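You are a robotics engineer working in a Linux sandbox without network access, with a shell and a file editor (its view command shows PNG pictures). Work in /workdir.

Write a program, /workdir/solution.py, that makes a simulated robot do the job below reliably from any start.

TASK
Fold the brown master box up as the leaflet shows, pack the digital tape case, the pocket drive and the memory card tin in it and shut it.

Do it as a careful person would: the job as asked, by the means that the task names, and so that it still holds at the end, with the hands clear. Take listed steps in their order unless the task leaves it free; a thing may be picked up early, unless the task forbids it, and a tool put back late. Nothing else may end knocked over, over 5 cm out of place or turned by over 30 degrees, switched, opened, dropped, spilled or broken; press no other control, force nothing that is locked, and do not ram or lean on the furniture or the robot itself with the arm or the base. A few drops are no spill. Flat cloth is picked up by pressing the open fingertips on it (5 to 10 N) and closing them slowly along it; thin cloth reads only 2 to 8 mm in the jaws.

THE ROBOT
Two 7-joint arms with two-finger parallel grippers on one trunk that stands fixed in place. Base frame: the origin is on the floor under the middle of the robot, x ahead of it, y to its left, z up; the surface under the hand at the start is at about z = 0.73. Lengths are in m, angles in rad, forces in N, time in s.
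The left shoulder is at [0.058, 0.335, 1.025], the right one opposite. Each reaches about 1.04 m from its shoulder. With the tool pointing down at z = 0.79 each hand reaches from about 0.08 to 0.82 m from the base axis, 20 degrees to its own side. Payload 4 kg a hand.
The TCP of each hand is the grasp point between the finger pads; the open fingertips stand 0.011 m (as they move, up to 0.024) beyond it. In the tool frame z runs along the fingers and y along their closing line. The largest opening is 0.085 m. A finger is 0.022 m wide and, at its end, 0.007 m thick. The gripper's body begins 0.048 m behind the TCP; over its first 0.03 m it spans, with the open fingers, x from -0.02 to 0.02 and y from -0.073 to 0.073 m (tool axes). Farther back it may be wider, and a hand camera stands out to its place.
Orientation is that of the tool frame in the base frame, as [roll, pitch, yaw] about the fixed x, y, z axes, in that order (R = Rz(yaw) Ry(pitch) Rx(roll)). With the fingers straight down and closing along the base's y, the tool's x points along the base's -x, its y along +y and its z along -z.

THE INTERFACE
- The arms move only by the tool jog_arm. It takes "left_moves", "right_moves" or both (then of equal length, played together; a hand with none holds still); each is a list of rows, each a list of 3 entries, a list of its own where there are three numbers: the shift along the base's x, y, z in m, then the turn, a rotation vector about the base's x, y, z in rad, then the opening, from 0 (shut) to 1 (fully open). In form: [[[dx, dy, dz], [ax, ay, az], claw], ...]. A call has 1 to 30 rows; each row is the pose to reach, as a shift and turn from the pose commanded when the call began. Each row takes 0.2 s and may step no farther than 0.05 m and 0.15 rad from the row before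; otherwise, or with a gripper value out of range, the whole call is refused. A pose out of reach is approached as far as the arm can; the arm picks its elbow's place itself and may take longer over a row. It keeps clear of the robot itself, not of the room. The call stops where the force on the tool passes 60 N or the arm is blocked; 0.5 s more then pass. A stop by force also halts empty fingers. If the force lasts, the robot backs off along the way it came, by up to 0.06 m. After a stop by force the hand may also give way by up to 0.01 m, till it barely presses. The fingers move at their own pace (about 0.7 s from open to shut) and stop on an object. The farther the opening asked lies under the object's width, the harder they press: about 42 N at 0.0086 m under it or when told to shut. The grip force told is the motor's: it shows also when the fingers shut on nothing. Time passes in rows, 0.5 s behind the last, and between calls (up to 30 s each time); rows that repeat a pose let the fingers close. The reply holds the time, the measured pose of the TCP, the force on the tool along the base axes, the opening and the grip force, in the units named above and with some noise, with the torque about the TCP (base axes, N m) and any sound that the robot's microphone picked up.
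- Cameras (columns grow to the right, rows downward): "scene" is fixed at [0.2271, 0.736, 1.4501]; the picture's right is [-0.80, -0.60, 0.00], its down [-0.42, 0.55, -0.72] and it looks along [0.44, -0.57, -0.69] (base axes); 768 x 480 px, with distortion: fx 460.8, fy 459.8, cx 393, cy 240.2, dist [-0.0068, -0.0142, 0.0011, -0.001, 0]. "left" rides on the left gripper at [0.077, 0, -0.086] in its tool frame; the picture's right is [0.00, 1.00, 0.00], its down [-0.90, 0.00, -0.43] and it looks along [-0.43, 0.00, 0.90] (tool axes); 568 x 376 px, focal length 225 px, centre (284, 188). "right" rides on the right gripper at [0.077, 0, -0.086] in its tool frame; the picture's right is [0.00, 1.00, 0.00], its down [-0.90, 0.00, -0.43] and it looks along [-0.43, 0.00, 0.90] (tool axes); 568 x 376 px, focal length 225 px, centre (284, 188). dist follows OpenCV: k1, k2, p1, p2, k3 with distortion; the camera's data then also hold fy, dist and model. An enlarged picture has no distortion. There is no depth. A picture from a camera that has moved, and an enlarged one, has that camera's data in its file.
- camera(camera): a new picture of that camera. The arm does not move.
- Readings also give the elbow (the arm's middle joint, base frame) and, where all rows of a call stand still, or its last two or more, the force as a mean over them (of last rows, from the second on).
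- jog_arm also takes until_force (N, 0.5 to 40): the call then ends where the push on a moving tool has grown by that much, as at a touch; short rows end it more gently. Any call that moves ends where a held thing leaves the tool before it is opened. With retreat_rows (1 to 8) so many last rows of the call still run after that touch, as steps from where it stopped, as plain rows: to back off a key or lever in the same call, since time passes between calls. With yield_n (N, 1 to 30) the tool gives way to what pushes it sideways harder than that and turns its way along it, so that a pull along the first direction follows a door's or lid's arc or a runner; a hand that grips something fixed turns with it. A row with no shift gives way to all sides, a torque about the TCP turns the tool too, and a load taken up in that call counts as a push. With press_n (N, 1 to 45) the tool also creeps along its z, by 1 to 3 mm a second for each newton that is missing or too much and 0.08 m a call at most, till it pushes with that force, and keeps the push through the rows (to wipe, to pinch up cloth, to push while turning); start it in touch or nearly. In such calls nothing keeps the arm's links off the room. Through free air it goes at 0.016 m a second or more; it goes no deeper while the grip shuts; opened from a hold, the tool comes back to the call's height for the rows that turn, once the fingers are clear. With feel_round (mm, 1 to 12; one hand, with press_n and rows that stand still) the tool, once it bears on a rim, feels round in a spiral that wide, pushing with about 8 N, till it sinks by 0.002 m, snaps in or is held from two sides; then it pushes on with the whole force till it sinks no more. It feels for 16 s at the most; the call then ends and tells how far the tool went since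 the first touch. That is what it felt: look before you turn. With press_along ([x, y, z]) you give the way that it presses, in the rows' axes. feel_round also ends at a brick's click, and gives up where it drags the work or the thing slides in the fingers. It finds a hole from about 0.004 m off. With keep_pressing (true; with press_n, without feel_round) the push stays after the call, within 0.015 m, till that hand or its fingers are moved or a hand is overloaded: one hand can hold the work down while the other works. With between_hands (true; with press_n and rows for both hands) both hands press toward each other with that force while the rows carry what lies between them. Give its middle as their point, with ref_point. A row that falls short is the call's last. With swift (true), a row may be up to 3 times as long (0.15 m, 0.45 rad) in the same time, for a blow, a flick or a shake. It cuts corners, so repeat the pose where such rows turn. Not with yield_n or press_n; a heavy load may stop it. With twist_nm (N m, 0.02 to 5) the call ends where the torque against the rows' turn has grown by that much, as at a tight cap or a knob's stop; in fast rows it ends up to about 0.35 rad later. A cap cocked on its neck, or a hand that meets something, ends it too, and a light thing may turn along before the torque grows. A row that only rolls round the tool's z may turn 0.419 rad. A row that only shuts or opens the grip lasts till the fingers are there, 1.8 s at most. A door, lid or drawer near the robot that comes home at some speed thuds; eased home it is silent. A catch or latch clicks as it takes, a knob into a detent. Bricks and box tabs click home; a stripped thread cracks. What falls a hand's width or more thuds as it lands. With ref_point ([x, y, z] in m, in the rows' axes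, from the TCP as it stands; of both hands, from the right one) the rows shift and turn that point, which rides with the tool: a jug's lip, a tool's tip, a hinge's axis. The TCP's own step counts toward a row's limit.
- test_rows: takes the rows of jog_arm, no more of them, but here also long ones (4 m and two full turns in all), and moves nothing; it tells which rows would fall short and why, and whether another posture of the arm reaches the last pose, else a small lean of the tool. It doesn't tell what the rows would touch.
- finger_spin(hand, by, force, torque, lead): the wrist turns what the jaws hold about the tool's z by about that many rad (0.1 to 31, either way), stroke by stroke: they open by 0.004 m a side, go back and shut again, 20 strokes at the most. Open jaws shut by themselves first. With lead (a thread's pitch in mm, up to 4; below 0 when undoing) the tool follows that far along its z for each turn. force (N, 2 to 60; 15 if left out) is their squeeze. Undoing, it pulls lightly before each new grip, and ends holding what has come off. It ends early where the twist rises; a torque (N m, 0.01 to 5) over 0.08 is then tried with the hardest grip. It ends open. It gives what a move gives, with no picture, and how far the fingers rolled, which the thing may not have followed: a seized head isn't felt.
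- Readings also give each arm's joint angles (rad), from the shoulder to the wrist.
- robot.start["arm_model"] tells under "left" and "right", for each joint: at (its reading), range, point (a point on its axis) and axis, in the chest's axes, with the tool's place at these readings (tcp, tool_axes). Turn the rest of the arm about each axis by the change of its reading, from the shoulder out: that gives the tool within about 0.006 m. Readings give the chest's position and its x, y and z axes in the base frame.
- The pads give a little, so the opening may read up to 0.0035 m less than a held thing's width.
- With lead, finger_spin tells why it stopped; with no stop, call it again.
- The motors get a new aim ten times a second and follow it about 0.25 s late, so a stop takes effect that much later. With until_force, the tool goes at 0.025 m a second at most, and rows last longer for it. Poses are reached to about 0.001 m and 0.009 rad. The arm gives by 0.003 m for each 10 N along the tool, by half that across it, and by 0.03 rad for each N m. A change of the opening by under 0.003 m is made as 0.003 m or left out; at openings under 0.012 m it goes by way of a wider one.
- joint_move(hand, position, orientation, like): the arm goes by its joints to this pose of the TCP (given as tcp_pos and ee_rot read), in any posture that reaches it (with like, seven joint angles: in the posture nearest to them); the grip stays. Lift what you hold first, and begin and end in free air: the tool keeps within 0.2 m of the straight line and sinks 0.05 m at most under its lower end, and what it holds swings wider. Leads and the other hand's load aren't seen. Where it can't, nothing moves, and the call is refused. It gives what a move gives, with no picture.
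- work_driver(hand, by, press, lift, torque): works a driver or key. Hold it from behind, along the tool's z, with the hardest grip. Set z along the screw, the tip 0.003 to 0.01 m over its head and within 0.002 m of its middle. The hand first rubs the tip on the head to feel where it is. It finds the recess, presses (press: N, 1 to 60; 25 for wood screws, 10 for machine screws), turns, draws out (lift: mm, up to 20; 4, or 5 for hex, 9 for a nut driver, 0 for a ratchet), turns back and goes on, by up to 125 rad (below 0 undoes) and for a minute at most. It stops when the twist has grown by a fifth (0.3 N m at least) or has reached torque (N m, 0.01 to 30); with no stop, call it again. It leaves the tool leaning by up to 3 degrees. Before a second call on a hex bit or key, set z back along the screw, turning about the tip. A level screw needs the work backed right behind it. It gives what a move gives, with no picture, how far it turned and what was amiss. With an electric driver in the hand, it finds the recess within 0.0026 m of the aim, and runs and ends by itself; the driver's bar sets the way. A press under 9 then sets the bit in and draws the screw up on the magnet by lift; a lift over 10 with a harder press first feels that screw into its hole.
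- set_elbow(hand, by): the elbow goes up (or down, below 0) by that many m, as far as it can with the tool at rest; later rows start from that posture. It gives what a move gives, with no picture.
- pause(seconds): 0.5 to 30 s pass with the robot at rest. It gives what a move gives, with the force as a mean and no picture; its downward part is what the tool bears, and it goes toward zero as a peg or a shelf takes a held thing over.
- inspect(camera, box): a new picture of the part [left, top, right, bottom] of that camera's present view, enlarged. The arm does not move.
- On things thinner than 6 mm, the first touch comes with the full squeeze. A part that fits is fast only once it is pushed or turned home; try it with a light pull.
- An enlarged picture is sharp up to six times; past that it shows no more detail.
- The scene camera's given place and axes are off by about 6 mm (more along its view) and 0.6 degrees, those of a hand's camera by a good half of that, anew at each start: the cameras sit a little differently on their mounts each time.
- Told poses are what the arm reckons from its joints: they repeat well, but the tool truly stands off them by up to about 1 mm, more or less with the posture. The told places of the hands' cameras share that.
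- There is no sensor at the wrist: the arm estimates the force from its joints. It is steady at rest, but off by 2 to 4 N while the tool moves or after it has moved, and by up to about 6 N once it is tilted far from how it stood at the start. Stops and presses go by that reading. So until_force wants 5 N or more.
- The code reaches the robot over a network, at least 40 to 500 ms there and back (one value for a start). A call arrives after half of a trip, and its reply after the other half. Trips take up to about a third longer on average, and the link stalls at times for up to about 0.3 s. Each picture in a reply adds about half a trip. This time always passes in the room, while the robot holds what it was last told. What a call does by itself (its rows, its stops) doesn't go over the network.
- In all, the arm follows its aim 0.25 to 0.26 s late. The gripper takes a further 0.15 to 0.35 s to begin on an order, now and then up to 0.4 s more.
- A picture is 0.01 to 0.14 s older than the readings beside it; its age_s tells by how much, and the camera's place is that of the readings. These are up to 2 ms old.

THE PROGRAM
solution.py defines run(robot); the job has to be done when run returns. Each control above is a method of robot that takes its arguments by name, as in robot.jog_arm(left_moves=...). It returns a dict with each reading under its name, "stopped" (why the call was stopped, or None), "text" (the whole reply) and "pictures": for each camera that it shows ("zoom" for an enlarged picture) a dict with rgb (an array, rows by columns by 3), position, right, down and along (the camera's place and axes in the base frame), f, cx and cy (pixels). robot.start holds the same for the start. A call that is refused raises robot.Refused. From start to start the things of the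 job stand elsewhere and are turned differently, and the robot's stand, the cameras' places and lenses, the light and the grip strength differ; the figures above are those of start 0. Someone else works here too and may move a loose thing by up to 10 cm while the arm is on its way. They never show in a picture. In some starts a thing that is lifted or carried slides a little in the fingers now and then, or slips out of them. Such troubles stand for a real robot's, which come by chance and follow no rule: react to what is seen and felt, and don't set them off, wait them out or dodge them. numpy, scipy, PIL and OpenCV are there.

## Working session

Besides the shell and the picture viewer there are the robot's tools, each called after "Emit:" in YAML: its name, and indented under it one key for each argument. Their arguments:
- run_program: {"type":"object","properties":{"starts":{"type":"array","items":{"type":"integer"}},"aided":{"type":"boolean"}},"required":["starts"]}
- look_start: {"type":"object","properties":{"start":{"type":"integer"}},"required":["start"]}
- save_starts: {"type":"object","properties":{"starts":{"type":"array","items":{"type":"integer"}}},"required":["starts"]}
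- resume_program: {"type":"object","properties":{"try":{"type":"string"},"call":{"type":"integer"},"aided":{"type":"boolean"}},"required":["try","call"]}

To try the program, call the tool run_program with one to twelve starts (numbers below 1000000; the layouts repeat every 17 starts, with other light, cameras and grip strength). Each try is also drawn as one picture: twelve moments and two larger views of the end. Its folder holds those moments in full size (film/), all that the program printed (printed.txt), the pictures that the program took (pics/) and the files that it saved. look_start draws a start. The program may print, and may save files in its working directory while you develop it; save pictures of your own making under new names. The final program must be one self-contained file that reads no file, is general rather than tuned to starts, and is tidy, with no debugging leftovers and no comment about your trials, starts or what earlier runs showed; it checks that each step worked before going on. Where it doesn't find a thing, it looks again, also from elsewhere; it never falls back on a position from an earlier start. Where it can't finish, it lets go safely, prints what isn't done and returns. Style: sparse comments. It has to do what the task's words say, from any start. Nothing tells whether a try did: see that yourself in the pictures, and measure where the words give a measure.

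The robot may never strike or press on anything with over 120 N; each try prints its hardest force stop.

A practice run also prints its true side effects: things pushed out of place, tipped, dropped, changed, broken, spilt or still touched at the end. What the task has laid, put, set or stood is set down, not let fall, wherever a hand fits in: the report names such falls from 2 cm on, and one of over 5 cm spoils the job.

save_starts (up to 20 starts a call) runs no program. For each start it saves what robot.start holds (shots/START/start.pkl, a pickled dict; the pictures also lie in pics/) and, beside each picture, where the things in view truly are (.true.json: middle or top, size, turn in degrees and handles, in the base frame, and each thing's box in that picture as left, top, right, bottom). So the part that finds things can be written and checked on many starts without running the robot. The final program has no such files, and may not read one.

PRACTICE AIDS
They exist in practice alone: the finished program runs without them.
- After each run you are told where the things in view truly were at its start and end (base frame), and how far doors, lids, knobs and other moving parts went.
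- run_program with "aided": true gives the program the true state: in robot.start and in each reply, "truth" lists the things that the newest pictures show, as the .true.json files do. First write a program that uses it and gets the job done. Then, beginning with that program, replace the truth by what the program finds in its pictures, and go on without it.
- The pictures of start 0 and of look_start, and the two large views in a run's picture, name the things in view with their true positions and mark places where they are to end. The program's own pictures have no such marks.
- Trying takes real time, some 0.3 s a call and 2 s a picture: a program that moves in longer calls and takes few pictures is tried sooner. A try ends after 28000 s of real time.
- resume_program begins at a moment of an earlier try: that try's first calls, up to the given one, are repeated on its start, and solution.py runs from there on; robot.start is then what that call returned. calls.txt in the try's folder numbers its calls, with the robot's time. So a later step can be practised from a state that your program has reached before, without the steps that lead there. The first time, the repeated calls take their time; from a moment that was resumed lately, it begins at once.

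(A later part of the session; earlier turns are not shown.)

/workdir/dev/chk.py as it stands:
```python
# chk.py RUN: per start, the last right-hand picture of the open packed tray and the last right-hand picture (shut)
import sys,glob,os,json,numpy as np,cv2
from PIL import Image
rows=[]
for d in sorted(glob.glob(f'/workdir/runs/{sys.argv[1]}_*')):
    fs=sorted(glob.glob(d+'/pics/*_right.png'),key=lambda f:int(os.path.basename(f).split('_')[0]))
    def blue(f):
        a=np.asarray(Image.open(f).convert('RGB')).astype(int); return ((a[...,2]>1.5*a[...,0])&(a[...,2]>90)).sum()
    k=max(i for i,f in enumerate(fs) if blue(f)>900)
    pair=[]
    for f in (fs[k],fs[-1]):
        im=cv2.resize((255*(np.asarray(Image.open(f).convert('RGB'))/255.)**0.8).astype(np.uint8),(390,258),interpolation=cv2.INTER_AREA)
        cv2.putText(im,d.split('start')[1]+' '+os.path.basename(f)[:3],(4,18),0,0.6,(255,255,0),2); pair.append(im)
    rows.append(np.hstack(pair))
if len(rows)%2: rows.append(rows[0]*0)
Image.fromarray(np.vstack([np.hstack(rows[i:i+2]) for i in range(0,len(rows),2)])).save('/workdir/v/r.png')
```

Emit:
run_program:
  starts: [39,40,41,42,43,44]

```text
start 39: the program ran to its end; ended at 662 s after 360 calls; force stops 0; side effects: none; picture: runs/082_start39/film.png
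truly, at the start (base frame, m): brown master box middle [0.593, 0.266, 0.731], turned 13.0 degrees; digital tape case middle [0.53, -0.238, 0.747], turned -169.0 degrees; brown master box inside top [0.593, 0.268, 0.733], turned 13.0 degrees; pocket drive middle [0.514, -0.152, 0.747], turned -169.0 degrees; memory card tin middle [0.498, -0.065, 0.747], turned -169.0 degrees; brown master box left side middle [0.473, 0.238, 0.731], turned to 0.0 degrees (shut 90.0, open 0.0); brown master box left back ear middle [0.447, 0.347, 0.731], turned to 0.0 degrees (shut 90.0, open 0.0); masters board middle [0.514, -0.152, 0.734], turned -169.0 degrees; brown master box back wall middle [0.567, 0.376, 0.731], turned to -0.0 degrees (shut 90.0, open 0.0); brown master box left front ear middle [0.499, 0.128, 0.731], turned to -0.0 degrees (shut 90.0, open 0.0); brown master box left lid wing middle [0.432, 0.459, 0.731], turned to 0.0 degrees (shut 90.0, open 0.0); brown master box front wall middle [0.619, 0.156, 0.731], turned to -0.0 degrees (shut 90.0, open 0.0); brown master box lid middle [0.542, 0.482, 0.731], turned to 0.0 degrees (shut 90.0, open 0.0); brown master box wall top middle [0.626, 0.127, 0.731], turned to -0.0 degrees (shut 90.0, open 0.0); brown master box right side middle [0.713, 0.295, 0.731], turned to 0.0 degrees (shut 90.0, open 0.0); brown master box right back ear middle [0.687, 0.404, 0.731], turned to 0.0 degrees (shut 90.0, open 0.0)
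truly, at the end (base frame, m): masters board middle [0.514, -0.152, 0.734], turned -169.0 degrees; brown master box wall top middle [0.498, 0.03, 0.785], turned to 86.4 degrees (shut 90.0, open 0.0); brown master box front wall middle [0.498, 0.027, 0.758], turned to 89.5 degrees (shut 90.0, open 0.0); brown master box lid flap middle [0.498, 0.039, 0.763], turned to 87.4 degrees (shut 90.0, open 0.0); brown master box inner wall middle [0.498, 0.034, 0.759], turned to 92.8 degrees (shut 90.0, open 0.0); brown master box back wall middle [0.502, 0.202, 0.758], turned to 87.6 degrees (shut 90.0, open 0.0); brown master box lid middle [0.5, 0.121, 0.785], turned to 92.3 degrees (shut 90.0, open 0.0); brown master box right lid wing middle [0.592, 0.116, 0.764], turned to 91.2 degrees (shut 90.0, open 0.0); brown master box left lid wing middle [0.408, 0.119, 0.764], turned to 90.7 degrees (shut 90.0, open 0.0); brown master box right side middle [0.597, 0.112, 0.758], turned to 89.3 degrees (shut 90.0, open 0.0); brown master box left side middle [0.403, 0.116, 0.758], turned to 89.3 degrees (shut 90.0, open 0.0); yellow choir t-shirt middle [0.78, -0.304, 0.763], its own corners (two of the hem, then the upper outer ends) [[0.714, -0.307, 0.731], [0.77, -0.309, 0.731], [0.808, -0.403, 0.731], [0.722, -0.226, 0.736]], the middle of its top edge [0.862, -0.31, 0.732], 20% lying open
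truly, parts that move: brown master box left side turns from 90 (shut) to 0 (open) degrees: 0 at the start, 0 to 143.7 on the way, 89.3 at the end; brown master box left back ear turns from 90 (shut) to 0 (open) degrees: 0 at the start, -20.8 to 141.4 on the way, 89.4 at the end; brown master box back wall turns from 90 (shut) to 0 (open) degrees: -0 at the start, -0.5 to 90.5 on the way, 87.6 at the end; brown master box left front ear turns from 90 (shut) to 0 (open) degrees: -0 at the start, -20.8 to 141.1 on the way, 89.6 at the end; brown master box left lid wing turns from 90 (shut) to 0 (open) degrees: 0 at the start, 0 to 154.8 on the way, 90.7 at the end; brown master box front wall turns from 90 (shut) to 0 (open) degrees: -0 at the start, -0.3 to 91.3 on the way, 89.5 at the end; brown master box lid turns from 90 (shut) to 0 (open) degrees: 0 at the start, -1.1 to 92.3 on the way, 92.3 at the end; brown master box wall top turns from 90 (shut) to 0 (open) degrees: -0 at the start, -0.1 to 94.9 on the way, 86.4 at the end
The box is folded, packed and shut.

start 40: the program ran to its end; ended at 649 s after 380 calls; force stops 0; side effects: none; picture: runs/082_start40/film.png
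truly, at the start (base frame, m): brown master box middle [0.66, 0.211, 0.731], turned 20.0 degrees; digital tape case middle [0.524, -0.097, 0.747], turned 88.0 degrees; brown master box inside top [0.66, 0.213, 0.733], turned 20.0 degrees; pocket drive middle [0.612, -0.1, 0.747], turned 88.0 degrees; memory card tin middle [0.7, -0.103, 0.747], turned 88.0 degrees; brown master box left lid wing middle [0.478, 0.384, 0.731], turned to 0.0 degrees (shut 90.0, open 0.0); brown master box left back ear middle [0.506, 0.275, 0.731], turned to 0.0 degrees (shut 90.0, open 0.0); brown master box lid middle [0.585, 0.419, 0.731], turned to 0.0 degrees (shut 90.0, open 0.0); brown master box back wall middle [0.622, 0.318, 0.731], turned to -0.0 degrees (shut 90.0, open 0.0); brown master box lid flap middle [0.549, 0.516, 0.731], turned to 0.0 degrees (shut 90.0, open 0.0); brown master box left side middle [0.545, 0.169, 0.731], turned to 0.0 degrees (shut 90.0, open 0.0); masters board middle [0.612, -0.1, 0.734], turned 88.0 degrees; brown master box right lid wing middle [0.689, 0.461, 0.731], turned to 0.0 degrees (shut 90.0, open 0.0); brown master box right back ear middle [0.738, 0.359, 0.731], turned to 0.0 degrees (shut 90.0, open 0.0); brown master box right side middle [0.776, 0.253, 0.731], turned to 0.0 degrees (shut 90.0, open 0.0); brown master box left front ear middle [0.583, 0.063, 0.731], turned to -0.0 degrees (shut 90.0, open 0.0)
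truly, at the end (base frame, m): brown master box wall top middle [0.537, 0.007, 0.785], turned to 89.2 degrees (shut 90.0, open 0.0); masters board middle [0.613, -0.1, 0.734], turned 88.0 degrees; brown master box front wall middle [0.537, 0.003, 0.758], turned to 89.5 degrees (shut 90.0, open 0.0); brown master box inner wall middle [0.537, 0.01, 0.759], turned to 90.1 degrees (shut 90.0, open 0.0); brown master box lid flap middle [0.537, 0.015, 0.762], turned to 87.2 degrees (shut 90.0, open 0.0); brown master box back wall middle [0.538, 0.178, 0.758], turned to 87.6 degrees (shut 90.0, open 0.0); brown master box lid middle [0.538, 0.097, 0.784], turned to 92.6 degrees (shut 90.0, open 0.0); brown master box right lid wing middle [0.63, 0.093, 0.764], turned to 89.2 degrees (shut 90.0, open 0.0); brown master box left lid wing middle [0.446, 0.095, 0.764], turned to 90.9 degrees (shut 90.0, open 0.0); brown master box right side middle [0.635, 0.089, 0.758], turned to 89.3 degrees (shut 90.0, open 0.0); brown master box left side middle [0.441, 0.091, 0.758], turned to 89.3 degrees (shut 90.0, open 0.0); yellow choir t-shirt middle [0.83, -0.354, 0.763], its own corners (two of the hem, then the upper outer ends) [[0.764, -0.357, 0.731], [0.82, -0.359, 0.731], [0.858, -0.453, 0.731], [0.772, -0.276, 0.736]], the middle of its top edge [0.912, -0.36, 0.732], 20% lying open
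truly, parts that move: brown master box left lid wing turns from 90 (shut) to 0 (open) degrees: 0 at the start, 0 to 155.5 on the way, 90.9 at the end; brown master box left back ear turns from 90 (shut) to 0 (open) degrees: 0 at the start, -17.4 to 139.4 on the way, 90 at the end; brown master box lid turns from 90 (shut) to 0 (open) degrees: 0 at the start, 0 to 92.6 on the way, 92.6 at the end; brown master box back wall turns from 90 (shut) to 0 (open) degrees: -0 at the start, -2.3 to 90.5 on the way, 87.6 at the end; brown master box lid flap turns from 90 (shut) to 0 (open) degrees: 0 at the start, 0 to 107.6 on the way, 87.2 at the end; brown master box left side turns from 90 (shut) to 0 (open) degrees: 0 at the start, 0 to 142.5 on the way, 89.3 at the end; brown master box right lid wing turns from 90 (shut) to 0 (open) degrees: 0 at the start, 0 to 152.5 on the way, 89.2 at the end; brown master box right back ear turns from 90 (shut) to 0 (open) degrees: 0 at the start, -13.1 to 139.2 on the way, 89.4 at the end
The box is folded, packed and shut.

start 41: the program ran to its end; ended at 624 s after 355 calls; force stops 0; side effects: none; picture: runs/082_start41/film.png
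truly, at the start (base frame, m): brown master box middle [0.609, 0.173, 0.731], turned 6.0 degrees; digital tape case middle [0.59, -0.176, 0.747], turned 90.0 degrees; brown master box inside top [0.609, 0.175, 0.733], turned 6.0 degrees; pocket drive middle [0.678, -0.177, 0.747], turned 90.0 degrees; memory card tin middle [0.766, -0.178, 0.747], turned 90.0 degrees; masters board middle [0.678, -0.177, 0.734], turned 90.0 degrees; brown master box left back ear middle [0.475, 0.273, 0.731], turned to 0.0 degrees (shut 90.0, open 0.0); brown master box left side middle [0.486, 0.161, 0.731], turned to 0.0 degrees (shut 90.0, open 0.0); brown master box back wall middle [0.598, 0.286, 0.731], turned to -0.0 degrees (shut 90.0, open 0.0); yellow choir t-shirt middle [0.83, -0.354, 0.763], its own corners (two of the hem, then the upper outer ends) [[0.764, -0.357, 0.731], [0.821, -0.359, 0.731], [0.858, -0.452, 0.731], [0.773, -0.276, 0.736]], the middle of its top edge [0.912, -0.36, 0.732], 20% lying open; brown master box left lid wing middle [0.474, 0.386, 0.731], turned to 0.0 degrees (shut 90.0, open 0.0); brown master box inner wall middle [0.626, 0.002, 0.731], turned to -0.0 degrees (shut 90.0, open 0.0); brown master box lid middle [0.587, 0.393, 0.731], turned to 0.0 degrees (shut 90.0, open 0.0); brown master box left front ear middle [0.497, 0.049, 0.731], turned to -0.0 degrees (shut 90.0, open 0.0); brown master box wall top middle [0.623, 0.031, 0.731], turned to -0.0 degrees (shut 90.0, open 0.0); brown master box front wall middle [0.62, 0.061, 0.731], turned to -0.0 degrees (shut 90.0, open 0.0)
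truly, at the end (base frame, m): brown master box middle [0.541, 0.086, 0.731], turned -1.0 degrees; brown master box wall top middle [0.54, 0.002, 0.785], turned to 89.3 degrees (shut 90.0, open 0.0); brown master box front wall middle [0.54, -0.001, 0.758], turned to 89.5 degrees (shut 90.0, open 0.0); brown master box inner wall middle [0.54, 0.006, 0.759], turned to 89.9 degrees (shut 90.0, open 0.0); brown master box lid flap middle [0.54, 0.011, 0.761], turned to 86.8 degrees (shut 90.0, open 0.0); brown master box back wall middle [0.542, 0.173, 0.758], turned to 87.6 degrees (shut 90.0, open 0.0); masters board middle [0.678, -0.177, 0.734], turned 90.0 degrees; brown master box lid middle [0.541, 0.093, 0.784], turned to 93.0 degrees (shut 90.0, open 0.0); brown master box right lid wing middle [0.634, 0.088, 0.763], turned to 89.2 degrees (shut 90.0, open 0.0); brown master box left lid wing middle [0.45, 0.091, 0.763], turned to 91.0 degrees (shut 90.0, open 0.0); brown master box right side middle [0.638, 0.084, 0.758], turned to 89.4 degrees (shut 90.0, open 0.0); brown master box left side middle [0.444, 0.087, 0.758], turned to 89.4 degrees (shut 90.0, open 0.0); yellow choir t-shirt middle [0.83, -0.354, 0.763], its own corners (two of the hem, then the upper outer ends) [[0.764, -0.357, 0.731], [0.821, -0.359, 0.731], [0.858, -0.452, 0.731], [0.773, -0.276, 0.736]], the middle of its top edge [0.912, -0.36, 0.732], 20% lying open
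truly, parts that move: brown master box left back ear turns from 90 (shut) to 0 (open) degrees: 0 at the start, -20.6 to 142.7 on the way, 90 at the end; brown master box left side turns from 90 (shut) to 0 (open) degrees: 0 at the start, -0.1 to 143.7 on the way, 89.4 at the end; brown master box back wall turns from 90 (shut) to 0 (open) degrees: -0 at the start, -1.4 to 90.5 on the way, 87.6 at the end; brown master box left lid wing turns from 90 (shut) to 0 (open) degrees: 0 at the start, 0 to 155.5 on the way, 91 at the end; brown master box inner wall turns from 90 (shut) to 0 (open) degrees: -0 at the start, -1 to 121.1 on the way, 89.9 at the end; brown master box lid turns from 90 (shut) to 0 (open) degrees: 0 at the start, -1.1 to 93 on the way, 93 at the end; brown master box left front ear turns from 90 (shut) to 0 (open) degrees: -0 at the start, -20.7 to 144 on the way, 89.6 at the end; brown master box wall top turns from 90 (shut) to 0 (open) degrees: -0 at the start, -0.1 to 90.6 on the way, 89.3 at the end
The box is folded, packed and shut.

start 42: the program ran to its end; ended at 752 s after 368 calls; force stops 0; side effects: none; picture: runs/082_start42/film.png
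truly, at the start (base frame, m): brown master box middle [0.485, 0.13, 0.731], turned -3.0 degrees; digital tape case middle [0.68, -0.143, 0.747], turned -82.0 degrees; brown master box inside top [0.485, 0.131, 0.733], turned -3.0 degrees; pocket drive middle [0.593, -0.156, 0.747], turned -82.0 degrees; memory card tin middle [0.506, -0.169, 0.747], turned -82.0 degrees; brown master box back wall middle [0.492, 0.243, 0.731], turned to -0.0 degrees (shut 90.0, open 0.0); brown master box right side middle [0.608, 0.122, 0.731], turned to 0.0 degrees (shut 90.0, open 0.0); brown master box right back ear middle [0.614, 0.235, 0.731], turned to 0.0 degrees (shut 90.0, open 0.0); masters board middle [0.593, -0.156, 0.734], turned -82.0 degrees; brown master box front wall middle [0.478, 0.017, 0.731], turned to -0.0 degrees (shut 90.0, open 0.0); brown master box left side middle [0.362, 0.137, 0.731], turned to -0.0 degrees (shut 90.0, open 0.0); brown master box right front ear middle [0.601, 0.01, 0.731], turned to -0.0 degrees (shut 90.0, open 0.0); brown master box left back ear middle [0.369, 0.249, 0.731], turned to 0.0 degrees (shut 90.0, open 0.0); brown master box wall top middle [0.476, -0.013, 0.731], turned to -0.0 degrees (shut 90.0, open 0.0); brown master box inner wall middle [0.475, -0.042, 0.731], turned to -0.0 degrees (shut 90.0, open 0.0); brown master box lid middle [0.498, 0.351, 0.731], turned to 0.0 degrees (shut 90.0, open 0.0)
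truly, at the end (base frame, m): brown master box middle [0.534, 0.084, 0.731], turned 0.0 degrees; brown master box wall top middle [0.534, 0.0, 0.785], turned to 87.5 degrees (shut 90.0, open 0.0); masters board middle [0.593, -0.156, 0.734], turned -82.0 degrees; brown master box front wall middle [0.534, -0.003, 0.758], turned to 89.5 degrees (shut 90.0, open 0.0); brown master box lid flap middle [0.534, 0.009, 0.763], turned to 87.5 degrees (shut 90.0, open 0.0); brown master box inner wall middle [0.534, 0.004, 0.759], turned to 91.7 degrees (shut 90.0, open 0.0); brown master box back wall middle [0.534, 0.172, 0.758], turned to 87.6 degrees (shut 90.0, open 0.0); brown master box lid middle [0.534, 0.091, 0.785], turned to 92.2 degrees (shut 90.0, open 0.0); brown master box left lid wing middle [0.442, 0.087, 0.764], turned to 91.1 degrees (shut 90.0, open 0.0); brown master box right lid wing middle [0.625, 0.088, 0.764], turned to 91.6 degrees (shut 90.0, open 0.0); brown master box left side middle [0.437, 0.084, 0.758], turned to 89.3 degrees (shut 90.0, open 0.0); brown master box right side middle [0.631, 0.084, 0.758], turned to 89.3 degrees (shut 90.0, open 0.0); yellow choir t-shirt middle [0.73, -0.354, 0.763], its own corners (two of the hem, then the upper outer ends) [[0.664, -0.357, 0.731], [0.72, -0.359, 0.731], [0.758, -0.453, 0.731], [0.672, -0.276, 0.736]], the middle of its top edge [0.812, -0.36, 0.732], 20% lying open; master box leaflet middle [0.862, 0.111, 0.863], turned -90.0 degrees
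truly, parts that move: brown master box back wall turns from 90 (shut) to 0 (open) degrees: -0 at the start, -0.6 to 90.5 on the way, 87.6 at the end; brown master box right side turns from 90 (shut) to 0 (open) degrees: 0 at the start, 0 to 140.1 on the way, 89.3 at the end; brown master box right back ear turns from 90 (shut) to 0 (open) degrees: 0 at the start, -11.4 to 143.4 on the way, 89.5 at the end; brown master box front wall turns from 90 (shut) to 0 (open) degrees: -0 at the start, -0.1 to 90.8 on the way, 89.5 at the end; brown master box left side turns from 90 (shut) to 0 (open) degrees: -0 at the start, -0 to 144.4 on the way, 89.3 at the end; brown master box right front ear turns from 90 (shut) to 0 (open) degrees: -0 at the start, -11.4 to 142.9 on the way, 89.6 at the end; brown master box left back ear turns from 90 (shut) to 0 (open) degrees: 0 at the start, -22.6 to 142.8 on the way, 90 at the end; brown master box wall top turns from 90 (shut) to 0 (open) degrees: -0 at the start, -0.1 to 90.9 on the way, 87.5 at the end
The box is folded, packed and shut.

start 43: the program ran to its end; ended at 727 s after 413 calls; force stops 0; side effects: none; picture: runs/082_start43/film.png
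truly, at the start (base frame, m): brown master box middle [0.639, 0.256, 0.731], turned 32.0 degrees; digital tape case middle [0.85, -0.024, 0.747], turned -74.0 degrees; brown master box inside top [0.639, 0.257, 0.733], turned 32.0 degrees; pocket drive middle [0.765, -0.048, 0.747], turned -74.0 degrees; memory card tin middle [0.68, -0.072, 0.747], turned -74.0 degrees; brown master box left back ear middle [0.476, 0.287, 0.731], turned to 0.0 degrees (shut 90.0, open 0.0); brown master box back wall middle [0.58, 0.352, 0.731], turned to -0.0 degrees (shut 90.0, open 0.0); brown master box left side middle [0.535, 0.191, 0.731], turned to 0.0 degrees (shut 90.0, open 0.0); brown master box left lid wing middle [0.426, 0.388, 0.731], turned to 0.0 degrees (shut 90.0, open 0.0); brown master box lid middle [0.524, 0.444, 0.731], turned to -0.0 degrees (shut 90.0, open 0.0); brown master box left front ear middle [0.594, 0.096, 0.731], turned to -0.0 degrees (shut 90.0, open 0.0); brown master box right back ear middle [0.685, 0.416, 0.731], turned to 0.0 degrees (shut 90.0, open 0.0); brown master box front wall middle [0.699, 0.159, 0.731], turned to -0.0 degrees (shut 90.0, open 0.0); brown master box lid flap middle [0.469, 0.533, 0.731], turned to 0.0 degrees (shut 90.0, open 0.0); brown master box right lid wing middle [0.618, 0.506, 0.731], turned to 0.0 degrees (shut 90.0, open 0.0); brown master box right side middle [0.744, 0.32, 0.731], turned to -0.0 degrees (shut 90.0, open 0.0)
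truly, at the end (base frame, m): brown master box wall top middle [0.541, 0.028, 0.784], turned to 92.8 degrees (shut 90.0, open 0.0); brown master box front wall middle [0.541, 0.025, 0.758], turned to 89.5 degrees (shut 90.0, open 0.0); brown master box inner wall middle [0.541, 0.032, 0.758], turned to 86.5 degrees (shut 90.0, open 0.0); brown master box lid flap middle [0.541, 0.036, 0.761], turned to 86.7 degrees (shut 90.0, open 0.0); brown master box back wall middle [0.544, 0.199, 0.758], turned to 87.6 degrees (shut 90.0, open 0.0); brown master box lid middle [0.542, 0.119, 0.784], turned to 93.0 degrees (shut 90.0, open 0.0); brown master box right lid wing middle [0.634, 0.114, 0.763], turned to 91.0 degrees (shut 90.0, open 0.0); brown master box right side middle [0.639, 0.11, 0.758], turned to 89.7 degrees (shut 90.0, open 0.0); brown master box left lid wing middle [0.451, 0.117, 0.763], turned to 91.3 degrees (shut 90.0, open 0.0); brown master box left side middle [0.446, 0.113, 0.758], turned to 89.7 degrees (shut 90.0, open 0.0); masters board middle [0.765, -0.048, 0.734], turned -74.0 degrees; yellow choir t-shirt middle [0.83, -0.254, 0.763], its own corners (two of the hem, then the upper outer ends) [[0.764, -0.257, 0.731], [0.82, -0.259, 0.731], [0.858, -0.353, 0.731], [0.772, -0.176, 0.736]], the middle of its top edge [0.912, -0.26, 0.732], 20% lying open; workbench lamp switch middle [0.458, -0.402, 0.633], turned to 7.0 degrees (shut -7.0, open 7.0)
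truly, parts that move: brown master box left back ear turns from 90 (shut) to 0 (open) degrees: 0 at the start, -21.5 to 141.9 on the way, 89.5 at the end; brown master box back wall turns from 90 (shut) to 0 (open) degrees: -0 at the start, -0.7 to 90.5 on the way, 87.6 at the end; brown master box left side turns from 90 (shut) to 0 (open) degrees: 0 at the start, -0.4 to 144 on the way, 89.7 at the end; brown master box left lid wing turns from 90 (shut) to 0 (open) degrees: 0 at the start, -0.1 to 156.1 on the way, 91.3 at the end; brown master box lid turns from 90 (shut) to 0 (open) degrees: -0 at the start, -1.2 to 93 on the way, 93 at the end; brown master box left front ear turns from 90 (shut) to 0 (open) degrees: -0 at the start, -21.6 to 138.6 on the way, 89.6 at the end; brown master box right back ear turns from 90 (shut) to 0 (open) degrees: 0 at the start, -13.4 to 141.5 on the way, 89.5 at the end; brown master box front wall turns from 90 (shut) to 0 (open) degrees: -0 at the start, -0.7 to 91.4 on the way, 89.5 at the end
The box is folded, packed and shut.

start 44: the program ran to its end; ended at 613 s after 360 calls; force stops 0; side effects: none; picture: runs/082_start44/film.png
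truly, at the start (base frame, m): brown master box middle [0.601, 0.247, 0.731], turned -31.0 degrees; digital tape case middle [0.573, -0.197, 0.747], turned -171.0 degrees; brown master box inside top [0.602, 0.249, 0.733], turned -31.0 degrees; pocket drive middle [0.56, -0.11, 0.747], turned -171.0 degrees; memory card tin middle [0.546, -0.023, 0.747], turned -171.0 degrees; masters board middle [0.56, -0.11, 0.734], turned -171.0 degrees; brown master box left side middle [0.496, 0.312, 0.731], turned to 0.0 degrees (shut 90.0, open 0.0); brown master box left front ear middle [0.437, 0.216, 0.731], turned to -0.0 degrees (shut 90.0, open 0.0); brown master box inner wall middle [0.511, 0.1, 0.731], turned to -0.0 degrees (shut 90.0, open 0.0); brown master box front wall middle [0.542, 0.151, 0.731], turned to -0.0 degrees (shut 90.0, open 0.0); brown master box right front ear middle [0.647, 0.087, 0.731], turned to -0.0 degrees (shut 90.0, open 0.0); brown master box wall top middle [0.526, 0.125, 0.731], turned to -0.0 degrees (shut 90.0, open 0.0); brown master box left back ear middle [0.555, 0.408, 0.731], turned to 0.0 degrees (shut 90.0, open 0.0); yellow choir t-shirt middle [0.78, -0.254, 0.763], its own corners (two of the hem, then the upper outer ends) [[0.714, -0.257, 0.731], [0.77, -0.259, 0.731], [0.808, -0.353, 0.731], [0.722, -0.176, 0.736]], the middle of its top edge [0.862, -0.26, 0.732], 20% lying open; brown master box back wall middle [0.66, 0.344, 0.731], turned to -0.0 degrees (shut 90.0, open 0.0); brown master box right side middle [0.706, 0.183, 0.731], turned to 0.0 degrees (shut 90.0, open 0.0)
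truly, at the end (base frame, m): brown master box wall top middle [0.499, 0.08, 0.785], turned to 88.9 degrees (shut 90.0, open 0.0); masters board middle [0.56, -0.11, 0.734], turned -171.0 degrees; brown master box front wall middle [0.499, 0.076, 0.758], turned to 89.5 degrees (shut 90.0, open 0.0); brown master box lid flap middle [0.499, 0.088, 0.763], turned to 87.4 degrees (shut 90.0, open 0.0); brown master box inner wall middle [0.499, 0.083, 0.759], turned to 90.4 degrees (shut 90.0, open 0.0); brown master box back wall middle [0.503, 0.251, 0.758], turned to 87.6 degrees (shut 90.0, open 0.0); brown master box lid middle [0.501, 0.17, 0.785], turned to 92.3 degrees (shut 90.0, open 0.0); brown master box right lid wing middle [0.593, 0.165, 0.764], turned to 91.1 degrees (shut 90.0, open 0.0); brown master box right side middle [0.598, 0.161, 0.758], turned to 89.3 degrees (shut 90.0, open 0.0); brown master box left lid wing middle [0.409, 0.169, 0.764], turned to 90.9 degrees (shut 90.0, open 0.0); brown master box left side middle [0.404, 0.165, 0.758], turned to 89.3 degrees (shut 90.0, open 0.0); yellow choir t-shirt middle [0.78, -0.254, 0.763], its own corners (two of the hem, then the upper outer ends) [[0.714, -0.257, 0.731], [0.77, -0.259, 0.731], [0.808, -0.353, 0.731], [0.722, -0.176, 0.736]], the middle of its top edge [0.862, -0.26, 0.732], 20% lying open
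truly, parts that move: brown master box left side turns from 90 (shut) to 0 (open) degrees: 0 at the start, -0.1 to 143 on the way, 89.3 at the end; brown master box left front ear turns from 90 (shut) to 0 (open) degrees: -0 at the start, -18.9 to 143.3 on the way, 89.6 at the end; brown master box inner wall turns from 90 (shut) to 0 (open) degrees: -0 at the start, -0.3 to 122.4 on the way, 90.4 at the end; brown master box front wall turns from 90 (shut) to 0 (open) degrees: -0 at the start, -0.7 to 91.2 on the way, 89.5 at the end; brown master box right front ear turns from 90 (shut) to 0 (open) degrees: -0 at the start, -14.2 to 144 on the way, 89.6 at the end; brown master box wall top turns from 90 (shut) to 0 (open) degrees: -0 at the start, -0.1 to 94.2 on the way, 88.9 at the end; brown master box left back ear turns from 90 (shut) to 0 (open) degrees: 0 at the start, -18.9 to 140.8 on the way, 89.4 at the end; brown master box back wall turns from 90 (shut) to 0 (open) degrees: -0 at the start, -0.2 to 90.5 on the way, 87.6 at the end
The box is folded, packed and shut.
```

```bash
cd /workdir; python dev/chk.py 082
```

```text
(no output)
```

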